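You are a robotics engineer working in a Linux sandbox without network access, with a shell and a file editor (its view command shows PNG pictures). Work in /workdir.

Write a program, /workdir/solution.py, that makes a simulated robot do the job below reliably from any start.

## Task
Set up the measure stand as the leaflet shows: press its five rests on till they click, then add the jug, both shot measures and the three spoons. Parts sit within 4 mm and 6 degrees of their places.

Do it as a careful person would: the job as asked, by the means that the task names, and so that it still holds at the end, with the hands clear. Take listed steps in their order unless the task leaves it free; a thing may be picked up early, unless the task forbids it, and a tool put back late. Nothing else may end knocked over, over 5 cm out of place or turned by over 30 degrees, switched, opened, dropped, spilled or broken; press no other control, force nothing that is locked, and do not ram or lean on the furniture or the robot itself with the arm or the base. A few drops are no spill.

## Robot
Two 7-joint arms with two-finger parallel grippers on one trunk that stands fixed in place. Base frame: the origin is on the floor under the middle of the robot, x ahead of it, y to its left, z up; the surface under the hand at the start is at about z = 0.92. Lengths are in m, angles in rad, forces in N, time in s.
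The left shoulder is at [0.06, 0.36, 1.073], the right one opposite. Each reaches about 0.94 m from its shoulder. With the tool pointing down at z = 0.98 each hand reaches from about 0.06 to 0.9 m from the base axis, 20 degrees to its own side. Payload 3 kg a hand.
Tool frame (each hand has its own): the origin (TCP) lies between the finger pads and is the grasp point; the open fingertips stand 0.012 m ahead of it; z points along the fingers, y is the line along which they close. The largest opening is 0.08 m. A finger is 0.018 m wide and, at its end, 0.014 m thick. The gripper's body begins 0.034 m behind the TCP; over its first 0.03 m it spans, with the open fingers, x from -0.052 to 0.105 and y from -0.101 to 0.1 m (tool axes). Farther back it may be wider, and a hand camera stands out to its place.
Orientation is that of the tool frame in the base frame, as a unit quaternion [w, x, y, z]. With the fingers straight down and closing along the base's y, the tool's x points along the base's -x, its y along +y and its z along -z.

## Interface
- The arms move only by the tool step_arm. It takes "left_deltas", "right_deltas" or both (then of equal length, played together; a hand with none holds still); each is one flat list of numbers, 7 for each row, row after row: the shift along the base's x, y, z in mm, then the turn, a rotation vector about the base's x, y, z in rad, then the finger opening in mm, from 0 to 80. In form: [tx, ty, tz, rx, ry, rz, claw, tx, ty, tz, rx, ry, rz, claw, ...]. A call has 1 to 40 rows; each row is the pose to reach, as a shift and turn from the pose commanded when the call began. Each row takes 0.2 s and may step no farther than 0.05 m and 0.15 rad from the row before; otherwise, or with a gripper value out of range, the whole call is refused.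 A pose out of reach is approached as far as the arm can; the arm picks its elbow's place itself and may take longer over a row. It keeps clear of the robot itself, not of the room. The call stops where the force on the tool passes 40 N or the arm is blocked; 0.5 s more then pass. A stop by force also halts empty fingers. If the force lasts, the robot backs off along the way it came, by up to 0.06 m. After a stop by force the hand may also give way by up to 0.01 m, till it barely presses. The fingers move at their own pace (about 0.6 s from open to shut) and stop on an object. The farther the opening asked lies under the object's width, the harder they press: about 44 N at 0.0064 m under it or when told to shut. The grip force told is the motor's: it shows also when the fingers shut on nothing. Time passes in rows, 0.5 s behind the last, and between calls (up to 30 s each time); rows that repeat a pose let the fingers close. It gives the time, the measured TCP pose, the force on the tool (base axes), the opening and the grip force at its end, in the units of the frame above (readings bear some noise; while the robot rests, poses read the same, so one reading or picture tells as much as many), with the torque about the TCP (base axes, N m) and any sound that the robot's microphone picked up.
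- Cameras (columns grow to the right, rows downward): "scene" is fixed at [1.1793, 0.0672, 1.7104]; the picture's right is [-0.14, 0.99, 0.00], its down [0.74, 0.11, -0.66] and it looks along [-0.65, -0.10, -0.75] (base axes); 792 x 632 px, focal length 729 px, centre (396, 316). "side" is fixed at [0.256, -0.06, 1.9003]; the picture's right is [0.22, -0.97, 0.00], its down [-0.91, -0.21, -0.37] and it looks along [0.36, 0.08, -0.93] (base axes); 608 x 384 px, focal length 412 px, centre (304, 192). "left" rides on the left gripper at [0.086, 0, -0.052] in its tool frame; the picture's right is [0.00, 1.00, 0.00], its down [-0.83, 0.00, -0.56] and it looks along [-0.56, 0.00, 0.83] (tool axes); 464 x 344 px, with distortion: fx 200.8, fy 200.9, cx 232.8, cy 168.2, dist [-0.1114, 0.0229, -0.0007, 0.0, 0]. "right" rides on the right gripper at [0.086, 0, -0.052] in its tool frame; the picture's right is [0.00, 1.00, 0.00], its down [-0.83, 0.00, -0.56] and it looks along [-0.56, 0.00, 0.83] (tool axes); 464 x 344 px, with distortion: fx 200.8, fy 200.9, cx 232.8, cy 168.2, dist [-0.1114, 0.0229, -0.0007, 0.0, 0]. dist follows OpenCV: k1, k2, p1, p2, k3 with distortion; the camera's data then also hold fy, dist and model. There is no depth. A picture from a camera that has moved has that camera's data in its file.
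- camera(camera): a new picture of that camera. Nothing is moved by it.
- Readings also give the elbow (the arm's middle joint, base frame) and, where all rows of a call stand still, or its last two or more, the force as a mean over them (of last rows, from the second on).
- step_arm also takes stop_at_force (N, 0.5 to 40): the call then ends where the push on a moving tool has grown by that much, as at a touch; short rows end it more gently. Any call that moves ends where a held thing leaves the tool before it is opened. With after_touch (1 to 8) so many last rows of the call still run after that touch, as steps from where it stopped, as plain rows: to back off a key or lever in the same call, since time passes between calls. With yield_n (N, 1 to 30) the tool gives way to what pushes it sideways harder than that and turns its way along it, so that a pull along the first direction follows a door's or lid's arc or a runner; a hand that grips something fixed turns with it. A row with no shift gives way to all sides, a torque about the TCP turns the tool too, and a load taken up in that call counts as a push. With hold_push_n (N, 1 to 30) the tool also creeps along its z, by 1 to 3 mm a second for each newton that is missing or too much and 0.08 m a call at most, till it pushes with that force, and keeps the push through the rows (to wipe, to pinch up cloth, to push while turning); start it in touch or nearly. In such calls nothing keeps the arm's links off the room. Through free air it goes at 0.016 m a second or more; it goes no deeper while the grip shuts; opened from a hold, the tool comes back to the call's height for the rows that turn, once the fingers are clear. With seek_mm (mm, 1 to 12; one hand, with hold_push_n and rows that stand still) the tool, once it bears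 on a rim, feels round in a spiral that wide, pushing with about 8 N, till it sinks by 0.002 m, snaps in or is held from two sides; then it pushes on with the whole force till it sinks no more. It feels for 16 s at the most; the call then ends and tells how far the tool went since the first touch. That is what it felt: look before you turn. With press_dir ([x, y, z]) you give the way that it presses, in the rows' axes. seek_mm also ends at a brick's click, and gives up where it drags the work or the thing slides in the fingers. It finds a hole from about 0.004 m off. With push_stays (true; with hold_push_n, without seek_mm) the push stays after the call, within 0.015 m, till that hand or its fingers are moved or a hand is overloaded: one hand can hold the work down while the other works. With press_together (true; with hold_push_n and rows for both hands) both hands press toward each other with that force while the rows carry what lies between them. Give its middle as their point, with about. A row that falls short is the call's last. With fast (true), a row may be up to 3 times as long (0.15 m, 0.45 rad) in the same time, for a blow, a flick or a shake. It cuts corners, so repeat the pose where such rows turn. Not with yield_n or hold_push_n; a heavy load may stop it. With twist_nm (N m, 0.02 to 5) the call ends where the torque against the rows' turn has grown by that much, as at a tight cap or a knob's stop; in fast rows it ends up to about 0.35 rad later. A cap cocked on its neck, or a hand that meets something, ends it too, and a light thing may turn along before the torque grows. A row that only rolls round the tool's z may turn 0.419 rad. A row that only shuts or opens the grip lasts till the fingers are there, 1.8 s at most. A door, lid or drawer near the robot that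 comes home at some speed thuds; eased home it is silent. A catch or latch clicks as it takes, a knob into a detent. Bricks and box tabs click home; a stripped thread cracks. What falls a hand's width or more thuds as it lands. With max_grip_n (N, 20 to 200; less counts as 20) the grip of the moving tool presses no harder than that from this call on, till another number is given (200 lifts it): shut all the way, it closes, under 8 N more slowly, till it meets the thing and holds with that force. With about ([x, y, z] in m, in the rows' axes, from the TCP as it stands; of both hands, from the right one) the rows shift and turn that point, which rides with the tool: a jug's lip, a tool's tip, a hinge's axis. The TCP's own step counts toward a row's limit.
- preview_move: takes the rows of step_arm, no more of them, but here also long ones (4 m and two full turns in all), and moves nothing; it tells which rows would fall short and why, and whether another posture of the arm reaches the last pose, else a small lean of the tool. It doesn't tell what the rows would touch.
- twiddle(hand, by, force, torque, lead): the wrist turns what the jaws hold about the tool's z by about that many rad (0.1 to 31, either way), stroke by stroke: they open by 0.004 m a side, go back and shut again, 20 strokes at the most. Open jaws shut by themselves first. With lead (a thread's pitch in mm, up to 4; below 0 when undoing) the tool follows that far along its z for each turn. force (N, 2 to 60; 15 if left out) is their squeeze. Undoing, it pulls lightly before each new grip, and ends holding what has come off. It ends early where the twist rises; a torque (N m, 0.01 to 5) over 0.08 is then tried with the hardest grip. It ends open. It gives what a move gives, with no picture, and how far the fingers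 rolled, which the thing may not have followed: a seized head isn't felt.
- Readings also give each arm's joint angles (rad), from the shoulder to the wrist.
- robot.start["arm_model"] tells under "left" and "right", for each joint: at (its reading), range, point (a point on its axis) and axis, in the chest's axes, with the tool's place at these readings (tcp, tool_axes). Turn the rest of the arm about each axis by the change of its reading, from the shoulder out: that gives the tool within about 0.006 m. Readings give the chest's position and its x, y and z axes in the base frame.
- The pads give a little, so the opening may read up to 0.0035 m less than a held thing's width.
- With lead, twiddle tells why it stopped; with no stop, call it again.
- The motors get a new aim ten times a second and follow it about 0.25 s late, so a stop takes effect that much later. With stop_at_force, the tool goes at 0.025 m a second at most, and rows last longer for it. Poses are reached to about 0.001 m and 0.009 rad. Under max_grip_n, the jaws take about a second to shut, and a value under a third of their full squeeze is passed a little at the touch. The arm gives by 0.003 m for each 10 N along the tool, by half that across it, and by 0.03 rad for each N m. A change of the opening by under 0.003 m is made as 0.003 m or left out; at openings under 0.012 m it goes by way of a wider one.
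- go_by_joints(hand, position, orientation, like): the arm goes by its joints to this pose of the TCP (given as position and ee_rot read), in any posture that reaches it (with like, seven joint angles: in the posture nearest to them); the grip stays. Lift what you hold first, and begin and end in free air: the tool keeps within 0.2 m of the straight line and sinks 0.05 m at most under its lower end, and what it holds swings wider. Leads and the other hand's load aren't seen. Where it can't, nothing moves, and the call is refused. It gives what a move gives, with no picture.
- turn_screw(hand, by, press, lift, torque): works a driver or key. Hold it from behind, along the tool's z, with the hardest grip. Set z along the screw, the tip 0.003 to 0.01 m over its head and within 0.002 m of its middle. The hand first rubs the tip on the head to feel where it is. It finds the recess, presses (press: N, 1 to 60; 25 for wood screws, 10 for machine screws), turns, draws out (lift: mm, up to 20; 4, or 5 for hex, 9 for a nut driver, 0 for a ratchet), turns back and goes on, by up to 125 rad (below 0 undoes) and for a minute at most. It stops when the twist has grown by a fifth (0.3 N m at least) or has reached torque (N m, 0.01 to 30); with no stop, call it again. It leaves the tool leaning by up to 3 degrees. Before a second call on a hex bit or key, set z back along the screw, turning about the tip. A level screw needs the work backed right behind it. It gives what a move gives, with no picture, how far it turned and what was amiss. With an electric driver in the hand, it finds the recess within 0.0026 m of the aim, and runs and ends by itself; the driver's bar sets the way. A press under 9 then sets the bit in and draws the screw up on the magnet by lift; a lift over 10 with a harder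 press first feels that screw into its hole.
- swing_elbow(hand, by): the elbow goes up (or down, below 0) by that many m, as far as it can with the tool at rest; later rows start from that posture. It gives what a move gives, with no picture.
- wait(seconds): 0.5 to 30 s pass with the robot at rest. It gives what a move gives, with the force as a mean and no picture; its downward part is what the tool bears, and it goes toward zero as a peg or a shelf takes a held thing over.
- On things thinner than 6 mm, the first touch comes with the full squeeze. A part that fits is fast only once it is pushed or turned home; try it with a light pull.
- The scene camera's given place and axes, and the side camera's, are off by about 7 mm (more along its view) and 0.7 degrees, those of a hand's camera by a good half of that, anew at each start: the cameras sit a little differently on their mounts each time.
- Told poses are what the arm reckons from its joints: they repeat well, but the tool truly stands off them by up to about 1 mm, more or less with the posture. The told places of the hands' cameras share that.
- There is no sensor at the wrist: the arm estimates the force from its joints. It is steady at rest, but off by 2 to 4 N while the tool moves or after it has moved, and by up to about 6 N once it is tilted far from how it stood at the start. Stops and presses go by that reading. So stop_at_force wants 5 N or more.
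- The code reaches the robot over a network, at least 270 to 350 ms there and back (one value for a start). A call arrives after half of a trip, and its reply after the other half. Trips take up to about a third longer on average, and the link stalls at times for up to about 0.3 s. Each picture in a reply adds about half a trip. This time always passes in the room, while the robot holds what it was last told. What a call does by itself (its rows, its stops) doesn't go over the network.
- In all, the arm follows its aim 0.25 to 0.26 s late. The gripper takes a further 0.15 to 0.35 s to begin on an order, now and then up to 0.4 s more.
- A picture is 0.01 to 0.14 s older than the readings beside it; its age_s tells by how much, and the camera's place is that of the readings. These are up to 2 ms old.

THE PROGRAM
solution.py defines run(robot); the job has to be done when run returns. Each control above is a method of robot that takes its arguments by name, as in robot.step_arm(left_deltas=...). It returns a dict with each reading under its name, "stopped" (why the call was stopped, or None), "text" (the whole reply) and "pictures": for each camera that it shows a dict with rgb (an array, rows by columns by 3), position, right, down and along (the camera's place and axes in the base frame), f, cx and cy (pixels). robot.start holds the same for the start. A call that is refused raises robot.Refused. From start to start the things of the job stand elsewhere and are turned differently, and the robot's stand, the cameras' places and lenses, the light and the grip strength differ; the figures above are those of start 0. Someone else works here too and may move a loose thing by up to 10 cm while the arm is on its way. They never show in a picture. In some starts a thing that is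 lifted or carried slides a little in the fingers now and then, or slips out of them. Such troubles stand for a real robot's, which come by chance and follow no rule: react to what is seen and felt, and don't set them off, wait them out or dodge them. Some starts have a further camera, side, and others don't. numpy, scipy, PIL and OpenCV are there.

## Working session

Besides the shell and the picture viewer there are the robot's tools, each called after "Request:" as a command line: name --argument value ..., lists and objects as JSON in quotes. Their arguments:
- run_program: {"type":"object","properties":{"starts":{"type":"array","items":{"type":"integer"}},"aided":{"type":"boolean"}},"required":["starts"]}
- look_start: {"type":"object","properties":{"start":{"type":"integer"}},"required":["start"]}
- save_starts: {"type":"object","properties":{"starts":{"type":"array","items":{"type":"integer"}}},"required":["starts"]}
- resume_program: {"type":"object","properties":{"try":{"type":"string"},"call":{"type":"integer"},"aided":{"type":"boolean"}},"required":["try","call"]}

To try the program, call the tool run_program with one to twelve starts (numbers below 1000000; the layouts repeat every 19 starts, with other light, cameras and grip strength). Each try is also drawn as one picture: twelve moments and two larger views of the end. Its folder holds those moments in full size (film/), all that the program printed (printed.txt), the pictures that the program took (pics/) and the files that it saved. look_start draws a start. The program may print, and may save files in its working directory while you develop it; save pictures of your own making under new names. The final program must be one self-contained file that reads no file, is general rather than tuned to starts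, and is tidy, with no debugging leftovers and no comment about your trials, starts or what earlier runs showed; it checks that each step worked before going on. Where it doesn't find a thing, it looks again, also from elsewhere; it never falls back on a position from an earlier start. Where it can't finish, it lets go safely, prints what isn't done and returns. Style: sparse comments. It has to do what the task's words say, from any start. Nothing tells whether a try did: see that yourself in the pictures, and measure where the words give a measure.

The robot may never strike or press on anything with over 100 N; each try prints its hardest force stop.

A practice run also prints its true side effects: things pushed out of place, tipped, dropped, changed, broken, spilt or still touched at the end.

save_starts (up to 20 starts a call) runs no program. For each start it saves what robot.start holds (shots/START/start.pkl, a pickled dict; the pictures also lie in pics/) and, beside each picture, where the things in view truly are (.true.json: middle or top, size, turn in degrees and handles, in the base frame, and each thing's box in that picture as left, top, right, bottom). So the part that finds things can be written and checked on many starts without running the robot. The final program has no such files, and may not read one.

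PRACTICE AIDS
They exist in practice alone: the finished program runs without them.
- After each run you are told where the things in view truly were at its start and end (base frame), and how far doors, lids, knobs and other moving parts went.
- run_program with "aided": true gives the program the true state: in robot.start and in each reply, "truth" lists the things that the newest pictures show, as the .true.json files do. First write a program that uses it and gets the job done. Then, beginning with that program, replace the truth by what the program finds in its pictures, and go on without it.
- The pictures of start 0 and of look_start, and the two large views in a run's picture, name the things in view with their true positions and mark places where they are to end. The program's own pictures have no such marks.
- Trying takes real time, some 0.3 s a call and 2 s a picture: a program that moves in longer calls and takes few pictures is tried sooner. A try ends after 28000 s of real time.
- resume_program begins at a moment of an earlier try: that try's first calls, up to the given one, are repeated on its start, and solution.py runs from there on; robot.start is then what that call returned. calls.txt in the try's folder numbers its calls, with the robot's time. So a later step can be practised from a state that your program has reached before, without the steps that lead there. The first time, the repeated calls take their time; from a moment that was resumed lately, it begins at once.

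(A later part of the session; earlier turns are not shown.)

```bash
cd /workdir; cat src/j_job.py; cat dev/dbg.py dev/exp.sh dev/drop.py dev/lg.sh dev/p.py
```

```text
# ---------------------------------------------------------------- handling

class Job(Bench):
    def planner(self, part, *without, avoid=()):
        """The arm that has just looked at the part is preferred."""
        arms = [(arm, 1.5 * (part.seen_by[-1:] not in ([], [arm]))) for arm in self.arms]
        return Planner(self.space(part, *without), self.stand, arms, avoid)

    def make_room(self, part, step):
        """Transfers that clear away something which keeps the part from this kind of step."""
        others = [other for other in self.known(part) if not (other.done and other.clicks) and other.asides < 2]
        if not step(self.planner(part, *others), part, part.pose):
            return []
        for other in sorted(others, key=lambda other: -np.linalg.norm(other.middle() - part.middle())):
            rest = [one for one in others if one is not other]
            if rest and step(self.planner(part, *rest), part, part.pose):
                others = rest
        return cheapest(plan for other in others
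                        for plan in self.planner(other, avoid=[part.middle(), other.middle()]).moves(other, other.pose))

    def choose(self, part):
        """The next step for a part, or for a neighbour that is in its way."""
        for step in (Planner.advances, Planner.moves, Planner.shoves, Planner.stirs):
            planner = self.planner(part, avoid=[part.middle()] * (step is Planner.moves))
            for plan in step(planner, part, part.pose) or self.make_room(part, step):
                return plan
        part.seen_by = []
        for arm in self.arms:
            arm.shunned.clear()
        raise Trouble("there is no room to take hold of it")

    def check_reach(self, plan):
        part, arm = plan.part, plan.arm
        grasp = part.pose @ plan.hold
        space = self.space()
        way = space.route(arm, arm.pose, space.above(grasp, 0.035))
        legs = [[*way[:-1:4], way[-1], grasp]]
        if plan.goal is not None:
            space, load, seat = self.space(part), part.load(plan.hold, plan.width), plan.goal @ plan.hold
            way = space.route(arm, grasp, space.above(seat, 0.012, load), load)
            legs.append([*legs[0], *way[:-1:4], way[-1], seat])
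        for leg in legs:
            if not arm.can_follow(leg):
                if abs(arm.reading("joint angles")[2]) < 0.7:
                    arm.shunned += [leg[-1]] * 3
                self.get_ready(arm, 0.7)
                raise Trouble(f"the {arm.hand} arm cannot go that way")

    def approach(self, plan):
        """Brings the open fingers down round the part, if it is still where it was seen."""
        part, arm = plan.part, plan.arm
        grasp, space = part.pose @ plan.hold, self.space()
        hover = space.above(grasp, 0.035)
        part.seen_by, part.done = [], False
        self.travel(arm, hover, space, plan.opening)
        if part.seems_gone(*self.unhidden([self.rig.look(arm.hand)], part)):
            arm.shunned.append(grasp)
            raise Trouble("it is not where it was")
        self.moves += 1
        arm.settle(hover)
        arm.touch(shift(Z * 0.008) @ grasp, 8)
        if distance(arm.pose, grasp)[0] < 0.011:
            arm.settle(shift(Z * 0.008) @ grasp)
            if arm.touch(grasp, 8) < 2.5 * MM:
                return arm.settle(grasp)
        arm.shunned.append(grasp)
        arm.move(hover, speed=0.02)
        raise Trouble("the fingers met something on the way down")

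    def withdraw(self, arm, opening):
        arm.set_fingers(opening)
        arm.move(self.space().above(arm.pose, 0.02), speed=0.015)

    def shove(self, plan):
        part, arm = plan.part, plan.arm
        way = unit(part.middle(plan.outcome) - part.middle())
        self.approach(plan)
        arm.touch(shift(way * 0.024) @ arm.pose, 8)
        part.pose = plan.outcome
        arm.move(shift(-way * 0.002) @ arm.pose)
        self.withdraw(arm, plan.opening)

    def transfer(self, plan):
        part, arm = plan.part, plan.arm
        self.approach(plan)
        arm.set_fingers(0)
        if arm.empty or not plan.width - 4 * MM < arm.gap < max(plan.width + 4 * MM, plan.opening - 9 * MM):
            arm.shunned.append(arm.pose)
            self.withdraw(arm, plan.opening)
            raise Trouble("the fingers missed it")
        arm.loaded = True
        try:
            self.deliver(plan)
        except Trouble:
            part.fell = True
            self.put_aside(plan)
            raise
        finally:
            self.withdraw(arm, max(plan.opening, arm.gap + 0.006))

    def carry(self, plan):
        """Brings the held part over its goal."""
        part, arm = plan.part, plan.arm
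        space, load = self.space(part), part.load(plan.hold, plan.width)
        self.travel(arm, space.above(plan.goal @ plan.hold, 0.012, load), space, 0, load)

    def check_hold(self, plan):
        """Makes sure that the part sits in the fingers as it was taken; gives the view."""
        part, view = plan.part, self.rig.look(plan.arm.hand)
        part.pose = view.tool @ inv(plan.hold)
        pose = part.slid(view) if part.slides < 3 else None
        if pose is not None:
            plan.hold = inv(pose) @ view.tool
            part.slides += 1
            raise Trouble("it slid in the fingers")
        return view

    def deliver(self, plan):
        part, arm = plan.part, plan.arm
        self.carry(plan)
        view = self.check_hold(plan)
        if plan.final:
            place = inv(self.stand) @ plan.goal
            if not self.follow_stand([view]):
                raise Trouble("the stand is not where it was")
            plan.goal = plan.outcome = self.stand @ place
        seat = plan.goal @ plan.hold
        over = at_height(seat, arm.pose[2, 3])
        arm.move(over)
        arm.settle(over)
        if plan.final and part.clicks:
            self.press(plan, seat)
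            part.done = True
        elif self.set_down(arm, seat) > 5.5 * MM and plan.final:
            self.check_hold(plan)
            self.ease_in(plan, seat)
        part.pose = plan.outcome
        part.fell &= not plan.final

    def ease_in(self, plan, seat):
        """Finds the way in for a part that has come down on the edge of its ring or notch."""
        arm = plan.arm
        if plan.part.name in RINGS:
            arm.push(8, seek_mm=4)
            return arm.relax()
        clear = arm.pose[2, 3] + 0.004
        for aside in (-2, 2, -3.5, 3.5, 0):
            beside = shift(self.stand[:3, 0] * aside * MM) @ seat
            arm.move(at_height(arm.pose, clear), at_height(beside, clear))
            arm.settle(at_height(beside, clear))
            if self.set_down(arm, beside) < 5 * MM:
                return

    def press(self, plan, seat):
        """Feels for the peg where the rest does not slide onto it, then pushes till it clicks."""
        arm, rig = plan.arm, self.rig
        rig.clicked = False
        for _ in range(2):
            short = arm.touch(seat, 7)
            if short > 4 * MM and not rig.clicked:
                self.check_hold(plan)
                if short > 0.013:
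                    plan.hold = inv(plan.goal) @ shift(Z * (short - 0.004)) @ seat
                    raise Trouble("it touched down too soon")
                arm.push(12)
            if arm.pose[2, 3] > seat[2, 3] + 4 * MM and not rig.clicked:
                arm.push(30, seek_mm=4)
            if not rig.clicked:
                arm.push(30)
            arm.relax()
            if not rig.clicked:
                arm.move(*[shift(-Z * 0.018) @ arm.pose] * 3, arm.pose, speed=0.002, stop_at_force=33)
                arm.relax()
            if rig.clicked:
                return
            over = at_height(seat, arm.pose[2, 3] + 0.014)
            arm.move(at_height(arm.pose, over[2, 3]), over)
            arm.settle(over)
        raise Trouble("it did not click")

    @staticmethod
    def set_down(arm, seat):
        return arm.touch(shift(-Z * 1.5 * MM) @ seat, 6)

    def put_aside(self, plan):
        """Sets a part that cannot go on down on the table; one that has fallen is lost."""
        part, arm = plan.part, plan.arm
        part.pose = arm.pose @ inv(plan.hold)
        if not arm.loaded:
            return self.lose(part)
        try:
            for aside in self.planner(part).moves(part, part.pose, [plan])[:1]:
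                self.carry(aside)
                self.set_down(arm, aside.goal @ plan.hold)
                part.pose = aside.outcome
                return
        except Trouble as trouble:
            print(f"While putting the {part.name} aside: {trouble}")
        part.pose = arm.pose @ inv(plan.hold)
        lowering = shift(Z * (TABLE - apply(part.pose, part.skin)[:, 2].min()))
        self.lose(part)
        if arm.loaded:
            self.set_down(arm, lowering @ arm.pose)

    def advance(self, part):
        """Does the next thing that the part needs."""
        unsought = [other for other in self.parts if other.pose is None and not other.searches]
        if self.stand_lost:
            self.find_stand(self.nearest_arm(self.stand[:3, 3]))
        elif unsought or part.pose is None:
            self.find_missing([*unsought, part][0])
        elif not part.seen_by:
            plans = not self.on_stand(part.middle()) and self.planner(part).advances(part, part.pose)
            self.examine(part, plans[0].arm if plans else self.nearest_arm(part.middle()))
        elif not part.clicks and part.in_place(part.pose, self.stand):
            part.done = True
        else:
            plan = self.choose(part)
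            if plan.arm not in plan.part.seen_by:
                return self.examine(plan.part, plan.arm)
            self.get_ready(plan.arm)
            self.check_reach(plan)
            if plan.goal is None:
                return self.shove(plan)
            self.transfer(plan)
            plan.part.asides += plan.part is not part
            if plan.final and not part.done:
                self.examine(part, plan.arm)

    def inspect(self):
        arm = self.nearest_arm(self.stand[:3, 3])
        views = self.stand_views(arm)
        if not self.follow_stand(views):
            self.find_stand(arm)
            views = self.stand_views(arm)
        for part in self.parts:
            if not part.clicks:
                self.recheck(part, nearest_views(self.unhidden(views, part), part.middle(), 4), 0.35, 1.1)

    def work(self):
        for arm in self.arms:
            self.find_stand(arm, calibrate=True)
        self.take_stock()
        inspected = None
        while True:
            part = next((part for part in self.parts if not part.done), None)
            if part is None and inspected == self.moves:
                return
            if part is None:
                inspected = self.moves
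                self.inspect()
                continue
            part.steps += 1
            if part.searches > 3 or part.steps > 60:
                raise Trouble(f"the {part.name} " + ("is not to be found" if part.pose is None else "will not go in its place"))
            try:
                self.advance(part)
            except Trouble as trouble:
                print(f"The {part.name}: {trouble}")
            if part.done:
                for arm in self.arms:
                    arm.shunned.clear()
                for other in self.parts:
                    other.asides = 0


def run(robot):
    job = Job(robot)
    try:
        job.work()
    except Trouble as trouble:
        print(f"Stopped: {trouble}")
    for arm in job.arms:
        try:
            job.park(arm)
        except Trouble as trouble:
            print(f"While clearing the {arm.hand} hand: {trouble}")
    left = [part.name for part in job.parts if not part.done]
    print("Not done: " + ", ".join(left) if left else "The stand is set up.")

import pickle as _pk, time as _time, functools as _ft, traceback as _tb
_CAP=2100; _SHOTS=[]; _J=[None]; _TAG=['']; _T0=_time.time()
_TN={'fork rest':'brass fork rest','handle rest':'notched handle rest','small cup':'small spoon cup','large cup':'large spoon cup','tablespoon':'measuring tablespoon','teaspoon':'measuring teaspoon','bar spoon':'bar spoon','single measure':'single shot measure','double measure':'double shot measure','jug':'measuring jug'}
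_LOG=open('log.txt','w')
def L(*a):
    print('%4.0f'%_J[0].rig.reply['time'],*a,file=_LOG,flush=True)
_print=print
def print(*a,**k):
    _print(*a,**k)
    if not k: _print('!!!!',*a,file=_LOG,flush=True)
def ps(T): return 'None' if T is None else '(%.1f %.1f %.1f y%.1f t%.1f)'%(*(T[:3,3]*1000),yaw_of(T)/DEG,tilt_of(T)/DEG)
def rel(T): return None if T is None else inv(_J[0].stand)@T
_cam=[None]
def _look(self,hand):
    arm=self.arms[hand]; r=self.robot.camera(camera=hand); picture=r['pictures'][hand]; _cam[0]=r.get('truth')
    v=View(picture,hand,arm.pose,arm.gap,self.mounts); v.idx=len(_SHOTS); J=_J[0]
    d=dict(picture); d['rgb']=cv2.imencode('.png',np.ascontiguousarray(d['rgb']))[1]
    _SHOTS.append(dict(d,hand=hand,tcp=v.tool[:3,3].copy(),R=v.tool[:3,:3].copy(),gap=v.gap,mounts={k:m.copy() for k,m in self.mounts.items()},tag=_TAG[0],truth=_cam[0],stand=J.stand,board=J.board,anchor=J.anchor,parts=[(p.pose,p.done) for p in J.parts]))
    return v
Rig.look=_look
def terr(part,pose=None):
    pose=part.pose if pose is None else pose
    if not _cam[0] or pose is None: return ''
    c=[t for t in _cam[0] if t['name']==_TN[part.name]]
    if not c: return 'notruth'
    t=min(c,key=lambda t:np.linalg.norm(part.middle(pose)-t['centre']))
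    return 'err%s ty%s tt%s'%(np.round((part.middle(pose)-t['centre'])*1000).astype(int).tolist(),t['yaw'],t['tilt'])
def _wrap(cls,name,before=None,after=None,tag=False):
    f=getattr(cls,name)
    @_ft.wraps(f)
    def g(self,*a,**k):
        old=_TAG[0]
        if tag: _TAG[0]=name+(':'+(a[0].part.name if hasattr(a[0],'part') else a[0].name) if a and (hasattr(a[0],'part') or hasattr(a[0],'name')) else '')
        c=before(self,*a,**k) if before else None
        try: r=f(self,*a,**k)
        finally: _TAG[0]=old
        if after: after(self,r,c,*a,**k)
        return r
    setattr(cls,name,g)
_ji=Job.__init__
def _jinit(self,robot): _ji(self,robot); _J[0]=self
Job.__init__=_jinit
def _call(self,r,c,name,**k):
    if r['time']>_CAP: raise RuntimeError('time cap')
    hand='left' if 'left_deltas' in k else 'right'; a=self.arms[hand]
    if r[hand+'_elbow'][2]<_EL[0]-0.01: _EL[0]=r[hand+'_elbow'][2]; L('  ELBOW',hand,r[hand+'_elbow'])
    if r.get('stopped') or r.get('heard') or 'hold_push_n' in k:
        L('    .',hand[0],{x:y for x,y in k.items() if 'deltas' not in x and x!='press_dir'},ps(rel(a.pose@DOWN)),'F',r[hand+'_force'],(r['stopped'] or '').split(': ',1)[-1][:70],r.get('heard') or '',[v for x,v in r.items() if 'went' in x] or '')
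_wrap(Rig,'call',None,_call)
_wrap(Bench,'find_stand',None,lambda s,r,c,arm,**k:L('stand',arm.hand,ps(s.stand),'%.2f'%_SC[-1][1],np.round(offset(np.eye(4),s.rig.mounts[arm.hand])*1000,1)),True)
_wrap(Bench,'take_stock',None,None,True)
_wrap(Bench,'find_missing',lambda s,w:L('MISSING',w.name,[p.name for p in s.parts if p.pose is None]),None,True)
_wrap(Bench,'search',None,lambda s,r,c,*a:L('search #%d'%len(_SHOTS),'board',ps(rel(s.board)),' '.join(p.name[:2]+'?'*(p.pose is None) for p in s.parts if not p.done)))
_SC=[]; _EL=[1.2]
_ag=agreement
def agreement(shape,pose,views):
    a=_ag(shape,pose,views); _SC.append((shape,a)); return a
def _best(shape): return max([a for s,a in _SC if s is shape] or [-1])
def _ast(s,p):
    if p.pose is None: return ''
    a=p.astray(p.pose,s.stand); return 'astray %.1f %.1f'%(a[0]*1000,a[1]/DEG) if a[0]<.03 else ''
def _exa(s,r,c,part,arm,**k):
    L('examine'+'?'*bool(k),part.name,arm.hand[0],'#%d'%len(_SHOTS),'%.2f'%_best(part.shape),ps(rel(part.pose)),terr(part),_ast(s,part))
_wrap(Bench,'examine',lambda *a,**k:_SC.clear(),_exa,True)
_wrap(Bench,'lose',lambda s,p:L('LOSE',p.name,'%.2f'%_best(p.shape)))
_wrap(Bench,'follow_stand',lambda s,v:(s.stand,_SC.__len__()),lambda s,r,c,v:L('  stand #%d'%len(_SHOTS),r,'%.2f'%_SC[-1][1],ps(inv(c[0])@s.stand)))
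def _pl(s,plan):
    g=plan.part.pose@plan.hold
    if plan.goal is None: L('SHOVE',plan.part.name,plan.arm.hand[0],ps(rel(g@DOWN)),np.round((plan.outcome-plan.part.pose)[:2,3]*1000)); return
    L('FINAL' if plan.final else 'MOVE',plan.part.name,plan.arm.hand[0],'c%.1f'%plan.cost,ps(rel(g@DOWN)),'->',ps(rel(plan.goal@plan.hold@DOWN)),'w%.0f/%.0f'%(plan.width*1000,plan.opening*1000),'r%.0f'%(distance(plan.goal,plan.outcome)[1]/DEG))
_wrap(Job,'transfer',_pl,None,True); _wrap(Job,'shove',_pl,None,True)
_wrap(Job,'approach',None,None,True); _wrap(Job,'check_hold',None,None,True)
_wrap(Job,'put_aside',lambda s,p:L('ASIDE' if p.arm.loaded else 'FELL',p.part.name,ps(rel(p.arm.pose@inv(p.hold)))))
_wrap(Arm,'unwind',lambda a:L('UNWIND',a.hand,a.reading('joint angles').round(1)),lambda a,r,c:L('  ->',a.reading('joint angles').round(1)))
_wrap(Part,'tumbled',lambda *a:_time.process_time(),lambda p,r,c,g,v,sp,rad:L('  tumbled',p.name,'#%d'%len(_SHOTS),rad,'%.2f'%r[0],ps(rel(r[1])),terr(p,r[1]),'%.0fs'%(_time.process_time()-c)))
_wrap(Bench,'recheck',None,lambda s,r,c,p,v,*a:p.done or L('  DOUBT',p.name,'%.2f'%_SC[-1][1],a))
_wrap(Part,'seems_gone',None,lambda p,r,c,v:L('  hover #%d'%len(_SHOTS),'GONE' if r else '','%.2f'%_SC[-1][1],terr(p)) if r or _SC[-1][1]<0.3 else None)
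def _held(p,r,c,v):
    a=[x[1] for x in _SC[c:]]; e=terr(p)
    if r is not None or (e[:3]=='err' and max(map(abs,eval(e[3:e.index(']')+1])))>3): L('  held #%d'%len(_SHOTS),'gap %.1f'%(v.gap*1000),'%.2f/%.2f'%(a[0],max(a[1:])),e,'SLID t%.0f '%(tilt_of(r)/DEG)+terr(p,r) if r is not None else '')
_wrap(Part,'slid',lambda p,v:len(_SC),_held)
_sd=Job.set_down
def _setd(arm,seat):
    r=_sd(arm,seat)
    if r>0.004: L('  down',np.round((arm.pose-seat)[:3,3]*1000,1))
    return r
Job.set_down=staticmethod(_setd)
_wrap(Job,'press',None,lambda s,r,c,pl,seat:L('  pressed',np.round((pl.arm.pose-seat)[:3,3]*1000,1),pl.arm.reading('force')[2]))
def _insp(s,r,c):
    L('inspect #%d'%len(_SHOTS),' | '.join('%s %s %.2f'%(p.name[:3],'ok' if p.done else 'NO',_best(p.shape)) for p in s.parts if not p.clicks))
_wrap(Job,'inspect',lambda *a,**k:_SC.clear(),_insp,True)
_cf=Arm.can_follow
def _canf(self,w):
    r=_cf(self,w)
    if not r:
        try: L('  PREVIEW',self.hand,ps(rel(w[-1]@DOWN)),len(self.path(w,0.2,0.6)),[l for l in self.rig.robot.preview_move(**self.rows(self.path(w,0.2,0.6)))['text'].split('\n') if not l.startswith(('left_','right_','chest','time'))])
        except Exception as e: L('  PREVIEW refused',e)
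    return r
Arm.can_follow=_canf
_wrap(Part,'wrong_end_up',None,lambda p,r,c,pose,v:L('  SENSE',p.name,'#%d'%len(_SHOTS),'t%.0f'%(tilt_of(pose)/DEG),r))
_wrap(Job,'ease_in',lambda s,p,seat:L('  EASE'),lambda s,r,c,pl,seat:L('  eased',np.round((pl.arm.pose-seat)[:3,3]*1000,1)))
_wrap(Job,'choose',lambda s,p:_time.process_time(),lambda s,r,c,p:_time.process_time()-c>15 and L('  choose %.0fs'%(_time.process_time()-c)))
_run=run
def run(robot):
    try: _run(robot)
    except Exception: print(_tb.format_exc()[-900:])
    finally:
        L('end real %.0f cpu %.0f pics %d'%(_time.time()-_T0,_time.process_time(),len(_SHOTS))); _pk.dump(_SHOTS,open('shots.pkl','wb'))
#!/bin/bash
cd /workdir; ./build.sh; cat dev/dbg.py $1 >> solution.py

_DROPPED={}; _RNG=np.random.default_rng(int(_time.time()*1e6)%2**32); _PDROP=0.45; _CAP=2700
_carry=Job.carry
def _carry2(self,plan):
    part=plan.part
    if plan.final and part not in _DROPPED and part.name in _WHICH:
        _DROPPED[part]=1
        if _RNG.random()<_PDROP:
            arm=plan.arm; space,load=self.space(part),part.load(plan.hold,plan.width)
            way=arm.path(space.route(arm,arm.pose,space.above(plan.goal@plan.hold,0.012,load),load))
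            arm.send(way[:max(int(_RNG.uniform(0.15,1.1)*len(way)),1)])
            L('DROP injected'); arm.set_fingers(min(arm.gap+0.007,0.08)); arm.set_fingers(0)
            if arm.empty: raise Trouble('it slipped out of the fingers')
            arm.loaded=True
    _carry(self,plan)
Job.carry=_carry2
_WHICH=set(_TN)-{'jug'}
#!/bin/bash
# lg.sh RUN FROM TO : compact log between sim times
awk -v a=${2:-0} -v b=${3:-9999} '{ if ($1+0>0) t=$1+0; if (t>=a && t<=b) print }' /workdir/runs/$1*/log.txt | grep -v "^ *[0-9]* *stand #[0-9]* True" | sed -e "s/the force on the tool changed by as much as was asked.*/TOUCH/; s/it sank and bears again, or is held from two sides; the commanded pose/SANK/; s/'hold_push_n'/hp/; s/'stop_at_force'/sf/; s/'seek_mm'/seek/; s/; the commanded pose is now the measured one//; s/examine/ex/" | cut -c1-${W:-150}
import sys; sys.path.insert(0,'/workdir/dev')
from dv import *
ims=[]
for a in sys.argv[1:]:
    run,idx=a.split(':')
    for i in idx.split(','):
        im=dec([shots(run)[int(i)-1]])[0]['rgb'].copy(); cv2.putText(im,run[-2:]+'#'+i,(5,20),0,0.6,(255,0,255),2); ims.append(im)
grid(ims,min(len(ims),4 if len(ims)>6 else 3),'/workdir/v/a.png',1)
```

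```bash
cd /workdir; for s in 60 65 66 69 70; do echo "== $s"; n=$(grep -n "jug" runs/016_start$s/log.txt | grep -E "FINAL|MOVE" | head -1 | cut -d: -f1); tail -n +$((n-2)) runs/016_start$s/log.txt | grep -v "stand #[0-9]* True" | sed -e "s/the force on the tool changed by as much as was asked.*/TOUCH/" | cut -c1-170 | head -26; done
```

```text
== 60
 762 examine double measure r #100 0.78 (39.7 24.6 14.2 y-77.4 t0.7) err[-1, -1, -1] ty-166.0 tt0 astray 0.4 0.7
 779 examine jug l #103 0.72 (-103.9 450.7 1.3 y115.7 t0.3) err[8, 3, 0] ty26.0 tt0 
 779 FINAL jug l c1.5 (-64.9 423.7 97.6 y55.7 t6.2) -> (-25.5 81.0 110.1 y-60.0 t6.5) w2/20 r0
 802     . l {} (-28.8 112.0 136.8 y-59.9 t6.5) F [0.8, 0.8, 0.2] the held thing left the tool; the commanded pose is now the measured o  
 802 FELL jug (12.6 136.3 40.7 y0.1 t0.1)
 802 LOSE jug 0.72
!!!! The jug: it slipped out of the fingers
 805 MISSING jug ['jug']
 828 search #108 board (-182.1 -139.5 -1.2 y-2.3 t0.2) ju?
 852   tumbled jug #111 0.05 0.32 (175.0 167.4 59.3 y-153.1 t130.7) err[137, -153, -13] ty-42.0 tt83 12s
 875   tumbled jug #114 0 0.36 (122.7 176.2 112.3 y-96.6 t132.5) err[104, -154, 44] ty-41.0 tt83 2s
 875 examine? jug l #114 0.36 None  
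 975   tumbled jug #141 0 0.39 (-115.3 -32.0 116.3 y30.4 t140.9) err[-86, -314, 47] ty-41.0 tt83 2s
 975 examine? jug r #141 0.39 None  
 975 search #141 board (-182.9 -139.1 -3.6 y-2.3 t0.4) ju?
 975 MISSING jug ['jug']
1029   tumbled jug #148 0 0.43 (92.0 108.7 140.8 y31.1 t157.8) err[106, -164, 59] ty-41.0 tt83 3s
1029 examine? jug r #148 0.43 None  
1029 search #148 board (-181.7 -139.9 -2.5 y-2.2 t0.3) ju?
1054   tumbled jug #151 0.05 0.44 (-10.4 136.4 75.8 y-150.1 t106.3) err[26, -141, 24] ty-41.0 tt83 13s
1078   tumbled jug #154 0 0.31 (63.0 240.2 29.7 y-121.7 t84.3) err[97, -68, -16] ty-41.0 tt83 3s
1078 examine? jug l #154 0.39 None  
1164 search #178 board (-182.9 -140.8 -3.7 y-2.0 t0.4) ju?
1164 MISSING jug ['jug']
1218   tumbled jug #185 0 0.29 (-181.9 57.5 97.8 y16.8 t120.9) err[-186, -281, 50] ty-41.0 tt83 2s
1218 examine? jug r #185 0.29 None  
== 65
 892 examine double measure l #116 0.74 (39.8 26.1 13.7 y-1.4 t1.0) err[-2, 0, 0] ty-33.0 tt0 astray 1.1 1.0
 904 examine jug l #119 0.71 (41.4 371.6 0.2 y43.3 t0.2) err[4, -4, 0] ty-47.0 tt0 
 904 FINAL jug l c1.1 (27.5 325.4 96.1 y-16.7 t6.7) -> (-25.5 81.0 110.1 y-60.0 t6.5) w2/20 r0
 927   held #121 gap 3.2 0.31/0.42 err[4, -8, 1] ty-87.0 tt1 
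 935     . l {'stop_at_force': 6} (-24.8 81.3 113.9 y-59.6 t6.8) F [2.5, 0.7, -2.1] TOUCH
 935   down [0.7 0.3 3.8]
 947 LOSE jug 0.65
 947 examine jug l #124 0.65 None  
 947 MISSING jug ['jug']
 975   tumbled jug #131 0 0.26 (-190.9 32.6 89.5 y-45.6 t155.0) err[-198, -91, -33] ty-88.0 tt0 2s
 975 examine? jug l #131 0.26 None  
 987   tumbled jug #134 0 0.22 (-120.4 94.9 42.6 y-142.5 t105.5) err[-159, -82, -41] ty-88.0 tt0 2s
 987 examine? jug l #134 0.22 None  
 987 search #134 board (-172.9 -125.4 -3.5 y-0.3 t0.3) ju?
1001   tumbled jug #137 0.05 0.41 (68.1 137.9 116.9 y170.9 t111.4) err[55, 15, 68] ty-1.0 tt63 15s
1026   tumbled jug #140 0 0.31 (121.5 330.0 88.7 y-21.9 t115.8) err[106, 96, 35] ty-1.0 tt63 3s
1026 examine? jug l #140 0.31 None  
1110 search #164 board (-173.7 -124.2 -4.9 y-0.8 t0.3) ju?
1110 MISSING jug ['jug']
1139 search #168 board (-173.7 -124.2 -4.9 y-0.8 t0.3) ju?
1153   tumbled jug #171 0.05 0.30 (43.6 107.8 132.5 y-158.3 t145.5) err[129, -103, 53] ty-29.0 tt75 12s
1176   tumbled jug #174 0 0.30 (117.0 175.4 -31.4 y159.4 t58.9) err[189, -93, -49] ty-29.0 tt75 1s
1176 examine? jug l #174 0.31 None  
1260 search #198 board (-173.5 -124.1 -5.5 y-0.7 t0.6) ju?
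1260 MISSING jug ['jug']
1303   tumbled jug #205 0 0.34 (-95.9 14.2 106.0 y72.6 t175.5) err[-39, -229, 16] ty-29.0 tt75 2s
== 66
 764 examine double measure r #103 0.77 (40.4 25.0 14.3 y-73.0 t0.5) err[1, 0, -1] ty174.0 tt0 astray 0.8 0.5
 781 examine jug l #106 0.73 (90.6 447.2 1.6 y152.9 t0.3) err[2, 7, 1] ty64.0 tt0 
 781 FINAL jug l c2.3 (96.7 399.6 97.6 y7.9 t6.6) -> (-11.5 144.3 110.1 y-145.0 t6.5) w2/20 r0
 806   held #108 gap 3.6 0.41/0.40 err[2, -9, -1] ty-90.0 tt1 
 813     . l {'stop_at_force': 6} (-10.5 144.7 115.2 y-144.7 t6.5) F [0.3, 0.1, 0.4] TOUCH
 813   down [1.  0.4 5.2]
 813   held #109 gap 3.6 0.48/0.46 err[2, -9, 0] ty-90.0 tt1 
 813   EASE
 831     . l {'hold_push_n': 8, 'seek_mm': 4} (-15.5 143.8 109.9 y-141.7 t8.5) F [5.4, -3.0, 4.2]   [[-0.0049, -0.0011, -0.0052]]
 831   eased [-4.  -0.5 -0.2]
 846 LOSE jug 0.70
 846 examine jug l #112 0.70 None  
 846 MISSING jug ['jug']
 870 search #116 board (-182.5 -104.2 -3.2 y0.0 t0.4) ju?
 894   tumbled jug #119 0.05 0.47 (63.6 132.2 102.7 y165.1 t113.0) err[109, 69, 38] ty-26.0 tt76 14s
 919   tumbled jug #122 0 0.35 (249.3 219.8 128.0 y125.4 t169.2) err[281, 127, 20] ty-26.0 tt76 2s
 919 examine? jug l #122 0.35 None  
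1013   tumbled jug #149 0 0.29 (-81.3 118.1 127.9 y-60.6 t153.2) err[-60, 35, 18] ty-26.0 tt76 2s
1013 examine? jug r #149 0.29 None  
1030   tumbled jug #152 0 0.43 (121.4 -539.5 136.7 y79.1 t100.5) err[142, -699, 76] ty-26.0 tt76 2s
1030 examine? jug r #152 0.43 None  
1030 search #152 board (-184.8 -103.7 -4.1 y-0.2 t0.1) ju?
1030 MISSING jug ['jug']
1061 search #156 board (-184.8 -103.7 -4.1 y-0.2 t0.1) ju?
1074   tumbled jug #159 0.05 0.42 (30.3 181.8 119.0 y147.6 t174.8) err[49, 61, 6] ty-26.0 tt76 15s
1098   tumbled jug #162 0 0.46 (-23.9 91.6 126.4 y-111.5 t124.7) err[23, 10, 33] ty-26.0 tt76 2s
== 69
 740 examine double measure r #102 0.82 (39.6 24.4 14.2 y-87.7 t0.6) err[0, -2, -1] ty178.0 tt0 astray 0.4 0.6
 758 examine jug l #105 0.69 (-21.8 424.2 0.6 y-158.1 t0.4) err[-2, 7, 0] ty113.0 tt0 
 758 FINAL jug l c1.5 (17.7 398.1 96.9 y-123.1 t6.1) -> (-11.5 144.3 110.1 y35.0 t6.5) w2/20 r0
 788     . l {} (-6.6 184.6 138.5 y35.3 t6.5) F [1.7, 0.8, -2.6] the held thing left the tool; the commanded pose is now the measured o  
 788 FELL jug (21.4 145.6 42.5 y0.3 t0.2)
 788 LOSE jug 0.69
!!!! The jug: it slipped out of the fingers
 790 MISSING jug ['jug']
 816 examine? jug l #113 0.71 (24.5 206.9 0.7 y-8.8 t0.8) err[0, -6, 0] ty-98.0 tt0 
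 816 search #113 board (-183.8 -121.6 -0.9 y-2.6 t0.2) ju
 816 FINAL jug l c0.9 (56.4 241.5 97.2 y-43.8 t6.0) -> (43.5 144.3 110.1 y-35.0 t6.5) w2/20 r0
 833   held #115 gap 3.3 0.43/0.37 err[-2, -8, 1] ty-87.0 tt1 
 841     . l {'stop_at_force': 6} (43.0 144.1 116.0 y-34.9 t6.5) F [0.9, 0.3, -0.5] TOUCH
 841   down [-0.5 -0.1  6. ]
 841   held #116 gap 3.3 0.47/0.43 err[-1, -7, 1] ty-88.0 tt1 
 841   EASE
 859     . l {'hold_push_n': 8, 'seek_mm': 4} (44.3 139.2 112.9 y-35.2 t7.7) F [4.1, 10.2, 7.8]   [[0.0012, -0.0051, -0.0031]]
 860   eased [ 0.2 -5.6  3.4]
 873 examine jug l #119 0.68 (14.8 102.9 13.7 y2.0 t0.5) err[1, -6, 0] ty-88.0 tt0 astray 2.7 2.1
 893 inspect #124 tab ok 0.78 | tea ok 0.80 | bar ok 0.69 | sin ok 0.84 | dou ok 0.79 | jug ok -1.00
!!!! The stand is set up.
 901 end real 1125 cpu 71 pics 124
== 70
1507 examine double measure r #181 0.82 (38.5 24.6 14.1 y87.5 t0.7) err[0, 0, -1] ty-114.0 tt0 astray 1.1 0.7
1525 examine jug l #184 0.71 (-129.4 401.3 -0.2 y56.9 t0.2) err[6, -3, -1] ty-33.0 tt0 
1525 FINAL jug l c1.2 (-147.4 446.1 95.7 y21.9 t6.7) -> (43.5 144.3 110.1 y-35.0 t6.5) w2/20 r0
1547   held #186 gap 2.7 0.44/0.45 err[-1, -8, 0] ty-86.0 tt1 
1552     . l {'stop_at_force': 6} (43.6 143.5 115.0 y-35.2 t7.1) F [-2.4, 0.4, -0.4] TOUCH
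1552   down [ 0.1 -0.8  4.9]
1552   held #187 gap 2.7 0.45/0.45 err[-1, -8, 0] ty-86.0 tt0 
1552   EASE
1570     . l {'hold_push_n': 8, 'seek_mm': 4} (40.7 141.4 110.7 y-33.1 t7.6) F [0.3, 3.1, 6.2]   [[-0.003, -0.0027, -0.0041]]
1572   eased [-2.7 -3.1  0.7]
1585 examine jug l #190 0.72 (14.1 103.5 12.9 y5.4 t0.3) err[1, -6, -1] ty-85.0 tt0 astray 4.0 5.4
1585 FINAL jug l c1.1 (37.4 145.5 108.9 y-29.6 t6.6) -> (43.5 144.3 110.1 y-35.0 t6.5) w2/20 r0
1606   held #192 gap 2.7 0.35/0.50 err[-3, -6, 4] ty-86.0 tt3 
1613     . l {'stop_at_force': 6} (43.5 144.5 121.3 y-35.0 t6.3) F [-1.8, -0.6, 0.2] TOUCH
1613   down [ 0.   0.2 11.2]
1613   held #193 gap 2.7 0.34/0.50 err[-3, -6, 5] ty-86.0 tt3 SLID t2 err[-1, -6, -2] ty-86.0 tt3
1613 ASIDE jug (19.7 103.9 18.6 y1.0 t2.2)
!!!! The jug: it slid in the fingers
1633 examine jug l #196 0.71 (-233.8 224.9 -0.7 y4.4 t0.4) err[1, -7, -1] ty-86.0 tt0 
1633 FINAL jug l c1.0 (-210.1 266.2 95.5 y-30.6 t6.3) -> (43.5 144.3 110.1 y-35.0 t6.5) w2/20 r0
1656   held #198 gap 3.1 0.49/0.46 err[-1, -8, -1] ty-88.0 tt1 
1663     . l {'stop_at_force': 6} (42.7 143.7 114.3 y-35.2 t6.5) F [-1.8, -1.5, -0.8] TOUCH
1663   down [-0.8 -0.6  4.2]
1663   held #199 gap 3.1 0.47/0.44 err[-1, -9, -1] ty-88.0 tt1 
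1663   EASE
1681     . l {'hold_push_n': 8, 'seek_mm': 4} (37.0 142.0 110.3 y-32.7 t7.7) F [2.9, 7.6, 6.9]   [[-0.0063, -0.0016, -0.0042]]
```

```bash
cd /workdir; for s in 61 62 63 64 71; do echo "== $s"; n=$(grep -n "jug" runs/016_start$s/log.txt | grep -E "FINAL|MOVE" | head -1 | cut -d: -f1); tail -n +$((n-1)) runs/016_start$s/log.txt | grep -v "stand #[0-9]* True" | sed -e "s/the force on the tool changed by as much as was asked.*/TOUCH/" | cut -c1-150 | head -14; done; echo; grep -h "^ *[0-9]* stand" runs/016_start6[56]/log.txt | grep -v "#"
```

```text
== 61
 918 examine jug l #120 0.68 (-72.7 415.3 0.8 y-48.5 t0.6) err[-6, -5, 1] ty-139.0 tt0 
 918 FINAL jug l c1.3 (-62.2 462.7 96.6 y-13.5 t6.8) -> (-11.5 144.3 110.1 y35.0 t6.5) w2/20 r0
 940   held #122 gap 3.0 0.41/0.50 err[1, -8, 2] ty-93.0 tt1 
 947     . l {'stop_at_force': 6} (-11.0 144.7 116.1 y34.9 t6.9) F [3.0, -0.1, 0.5] TOUCH
 947   down [0.5 0.4 6. ]
 947   held #123 gap 3.0 0.52/0.46 err[2, -7, 2] ty-93.0 tt1 
 947   EASE
 965     . l {'hold_push_n': 8, 'seek_mm': 4} (-12.9 150.3 110.5 y35.9 t9.2) F [3.1, -2.2, 5.6]   [[-0.0018, 0.0058, -0.0052]]
 965   eased [-1.4  6.   0.4]
 979 examine jug l #126 0.63 (15.0 106.6 13.8 y-3.0 t0.5) err[-1, -7, 0] ty-94.0 tt0 astray 1.9 3.1
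1000 inspect #131 tab ok 0.74 | tea ok 0.77 | bar ok 0.62 | sin ok 0.77 | dou ok 0.70 | jug ok -1.00
!!!! The stand is set up.
1008 end real 1262 cpu 85 pics 131
== 62
 964 examine jug l #123 0.72 (-112.6 470.4 1.6 y-93.7 t0.2) err[-6, 0, 0] ty176.0 tt0 
 964 FINAL jug l c1.3 (-75.4 440.3 97.8 y-128.7 t6.4) -> (43.5 144.3 110.1 y-35.0 t6.5) w2/20 r0
 994   held #125 gap 3.3 0.47/0.47 err[-1, -9, 1] ty-88.0 tt1 
1002     . l {'stop_at_force': 6} (43.4 143.9 115.6 y-35.1 t6.6) F [-0.2, 1.5, 0.2] TOUCH
1002   down [-0.1 -0.3  5.6]
1002   held #126 gap 3.3 0.48/0.47 err[-2, -8, 1] ty-89.0 tt1 
1002   EASE
1020     . l {'hold_push_n': 8, 'seek_mm': 4} (42.8 142.3 111.4 y-33.2 t7.6) F [-6.4, 8.6, 7.0]   [[-0.0012, -0.002, -0.0041]]
1021   eased [-0.6 -2.1  1.5]
1032 UNWIND left [ 0.6 -1.  -0.7  2.3 -0.6  1.8  0.1]
1036   -> [-0.6 -0.7  0.   2.3  0.   1.5 -0.6]
1046 examine jug l #129 0.71 (17.4 104.4 13.8 y4.2 t0.6) err[2, -8, 0] ty-86.0 tt0 astray 0.7 4.2
1069 inspect #134 tab ok 0.81 | tea ok 0.85 | bar ok 0.71 | sin ok 0.82 | dou ok 0.83 | jug ok -1.00
!!!! The stand is set up.
== 63
 774 examine jug l #107 0.73 (-166.7 434.5 0.5 y-125.8 t0.5) err[-6, 5, 0] ty145.0 tt0 
 774 FINAL jug l c1.4 (-118.8 433.0 96.6 y-90.8 t6.5) -> (-11.5 144.3 110.1 y35.0 t6.5) w2/20 r0
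 798   held #109 gap 3.1 0.49/0.52 err[2, -7, 0] ty-93.0 tt1 
 803     . l {'stop_at_force': 6} (-11.6 144.1 114.7 y35.3 t6.6) F [-0.5, -1.3, 0.6] TOUCH
 803   down [-0.1 -0.2  4.6]
 803   held #110 gap 3.1 0.57/0.63 err[1, -7, 0] ty-92.0 tt1 
 803   EASE
 821     . l {'hold_push_n': 8, 'seek_mm': 4} (-13.7 148.4 109.4 y37.3 t8.9) F [1.1, -6.6, 6.4]   [[-0.0018, 0.004, -0.0054]]
 822   eased [-1.9  3.9 -0.7]
 835 examine jug l #113 0.71 (15.2 106.4 13.2 y-1.9 t0.4) err[0, -6, 0] ty-92.0 tt0 astray 1.7 1.9
 841 UNWIND left [ 1.8  0.8 -2.6  2.3  0.4  1.6 -1. ]
 847   -> [-0.6 -0.7  0.   2.3  0.   1.5 -0.6]
 871 inspect #118 tab ok 0.75 | tea ok 0.83 | bar ok 0.73 | sin ok 0.83 | dou ok 0.82 | jug ok -1.00
!!!! The stand is set up.
== 64
1218 examine jug l #154 0.65 (-90.2 365.3 1.0 y-57.4 t0.6) err[-6, -5, 0] ty-148.0 tt0 
1218 FINAL jug l c1.1 (-42.1 364.3 97.0 y-92.4 t6.7) -> (43.5 144.3 110.1 y-35.0 t6.5) w2/20 r0
1243   held #156 gap 3.0 0.38/0.40 err[0, -8, 0] ty-87.0 tt1 
1250     . l {'stop_at_force': 6} (43.4 143.8 112.5 y-35.2 t6.6) F [-0.6, -0.5, -2.9] TOUCH
1262 examine jug l #159 0.59 (15.3 103.5 14.8 y2.4 t1.2) err[-1, -8, 1] ty-87.0 tt0 astray 1.7 2.7
1289 inspect #164 tab ok 0.73 | tea ok 0.77 | bar ok 0.69 | sin ok 0.81 | dou ok 0.79 | jug ok -1.00
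!!!! The stand is set up.
1296 end real 1408 cpu 92 pics 164
== 71
 992 examine jug l #126 0.73 (-94.3 514.9 0.5 y124.7 t0.2) err[5, 5, 0] ty35.0 tt0 
 992 FINAL jug l c1.4 (-142.5 515.1 96.5 y89.7 t6.7) -> (43.5 144.3 110.1 y-35.0 t6.5) w2/20 r0
1017   held #128 gap 3.2 0.54/0.49 err[-1, -7, 0] ty-88.0 tt1 
1024     . l {'stop_at_force': 6} (43.5 143.8 113.9 y-35.1 t6.7) F [0.6, -0.3, 0.4] TOUCH
1024   down [ 0.  -0.5  3.8]
1036 examine jug l #131 0.71 (15.9 104.5 14.0 y-1.1 t0.5) err[0, -6, 0] ty-92.0 tt0 astray 0.3 1.3
1056 inspect #136 tab ok 0.78 | tea ok 0.82 | bar ok 0.71 | sin ok 0.82 | dou ok 0.79 | jug ok -1.00
!!!! The stand is set up.
1064 end real 1271 cpu 73 pics 136

  26 stand right (737.2 52.2 919.0 y0.0 t0.0) 0.79 [ 1.9  2.1 -0.3  3.8  0.  -0.1]
  66 stand left (735.2 52.7 919.7 y0.1 t0.0) 0.76 [ 1.1  0.9  6.5  4.9  3.9 -3.2]
  26 stand right (636.6 -148.0 918.1 y0.1 t0.1) 0.77 [-6.8  1.7  2.   4.8  0.3  2.2]
  61 stand left (634.5 -147.9 920.3 y-0.1 t0.1) 0.79 [-0.  -3.1  4.  -1.2 -1.9 -1.4]
```

```bash
cd /workdir; n=$(grep -n "bar spoon" runs/016_start67/log.txt | head -1 | cut -d: -f1); tail -n +$n runs/016_start67/log.txt | grep -E "bar spoon|!!!!|down|held" | cut -c1-160 | head -40
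```

```text
 662 examine bar spoon l #89 0.67 (-101.2 -54.5 11.2 y-3.2 t0.8) err[1, 1, -1] ty-92.0 tt0 
 662 FINAL bar spoon l c3.1 (-101.0 -49.6 16.2 y-93.2 t0.8) -> (-52.0 4.0 45.1 y-90.0 t0.0) w4/18 r0
!!!! The bar spoon: the fingers met something on the way down
 687 examine bar spoon l #93 0.68 (-101.1 -55.6 11.0 y-3.2 t0.8) err[1, 0, -2] ty-92.0 tt0 
 687 FINAL bar spoon l c4.3 (-102.3 -75.7 18.8 y-93.2 t8.8) -> (-52.0 -21.0 48.2 y-90.0 t8.0) w4/18 r0
 734 LOSE bar spoon 0.76
 734 examine bar spoon l #98 0.76 None  
 734 MISSING bar spoon ['bar spoon']
 771   tumbled bar spoon #105 0 0.21 (8.0 -282.1 18.9 y-172.7 t16.8) err[66, -280, -23] ty-89.0 tt1 2s
 771 examine? bar spoon r #105 0.21 None  
 784   tumbled bar spoon #108 0.05 0.70 (-53.4 -0.9 39.0 y-0.5 t6.7) err[0, 0, -3] ty-89.0 tt1 31s
 824 examine? bar spoon r #111 0.77 (-52.2 -0.1 40.2 y-0.3 t13.4) err[0, 0, -4] ty-89.0 tt1 astray 0.9 13.4
 824 MOVE bar spoon r c1.1 (-52.2 4.9 45.2 y89.7 t0.2) -> (-200.0 305.1 17.8 y89.7 t0.0) w4/18 r13
 876   tumbled bar spoon #116 0 0.69 (-198.9 300.1 11.7 y-0.3 t1.3) err[1, 1, -1] ty-89.0 tt0 1s
 876 examine bar spoon l #116 0.69 (-198.9 300.1 11.7 y-0.3 t1.3) err[1, 1, -1] ty-89.0 tt0 
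 876 FINAL bar spoon l c1.2 (-198.9 305.0 16.8 y-90.3 t1.3) -> (-52.0 4.0 45.1 y-90.0 t0.0) w4/18 r0
 922 LOSE bar spoon 0.78
 922 examine bar spoon l #121 0.78 None  
 922 MISSING bar spoon ['bar spoon']
 956   tumbled bar spoon #128 0.05 0.70 (-52.6 -1.7 38.9 y-0.7 t4.0) err[0, 1, -3] ty-89.0 tt1 34s
 995 examine? bar spoon r #131 0.79 (-51.5 -2.0 40.4 y-0.2 t11.5) err[0, 0, -4] ty-89.0 tt1 astray 1.1 11.5
 995 MOVE bar spoon r c1.0 (-51.4 3.0 45.3 y89.7 t0.3) -> (-200.0 305.1 17.8 y89.8 t0.0) w4/18 r12
1046   tumbled bar spoon #136 0 0.69 (-198.3 300.6 12.0 y-0.2 t1.0) err[1, 1, -1] ty-89.0 tt0 1s
1046 examine bar spoon l #136 0.69 (-198.3 300.6 12.0 y-0.2 t1.0) err[1, 1, -1] ty-89.0 tt0 
1046 FINAL bar spoon l c1.2 (-198.3 305.5 17.1 y-90.2 t1.0) -> (-52.0 4.0 45.1 y-90.0 t0.0) w4/18 r0
1093 LOSE bar spoon 0.76
1093 examine bar spoon l #141 0.76 None  
1093 MISSING bar spoon ['bar spoon']
1127   tumbled bar spoon #148 0.05 0.71 (-53.4 -1.3 39.2 y-0.6 t5.1) err[-1, 0, -3] ty-89.0 tt3 31s
1168 examine? bar spoon r #151 0.79 (-52.5 -1.6 41.2 y-0.3 t13.0) err[-1, -1, -3] ty-89.0 tt3 astray 0.9 13.0
1168 MOVE bar spoon r c1.1 (-52.4 3.4 46.1 y89.6 t0.3) -> (-199.9 305.1 17.8 y89.7 t0.1) w4/18 r13
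1223   tumbled bar spoon #156 0 0.69 (-198.6 301.6 11.6 y-0.2 t1.1) err[1, 1, -2] ty-89.0 tt0 1s
1223 examine bar spoon l #156 0.69 (-198.6 301.6 11.6 y-0.2 t1.1) err[1, 1, -2] ty-89.0 tt0 
1223 FINAL bar spoon l c1.2 (-198.6 306.6 16.7 y-90.2 t1.1) -> (-52.0 4.0 45.1 y-90.0 t0.0) w4/18 r0
1270 LOSE bar spoon 0.78
1270 examine bar spoon l #161 0.78 None  
1270 MISSING bar spoon ['bar spoon']
1306   tumbled bar spoon #168 0.05 0.71 (-53.4 -1.0 38.9 y-0.3 t1.5) err[0, 0, -3] ty-89.0 tt1 31s
1345 examine? bar spoon r #171 0.79 (-52.4 -0.5 40.4 y-0.1 t13.8) err[0, 0, -4] ty-89.0 tt1 astray 0.7 13.8
1345 MOVE bar spoon r c1.1 (-52.4 4.5 45.4 y89.9 t0.3) -> (-200.0 305.1 17.8 y89.9 t0.1) w4/18 r14
```

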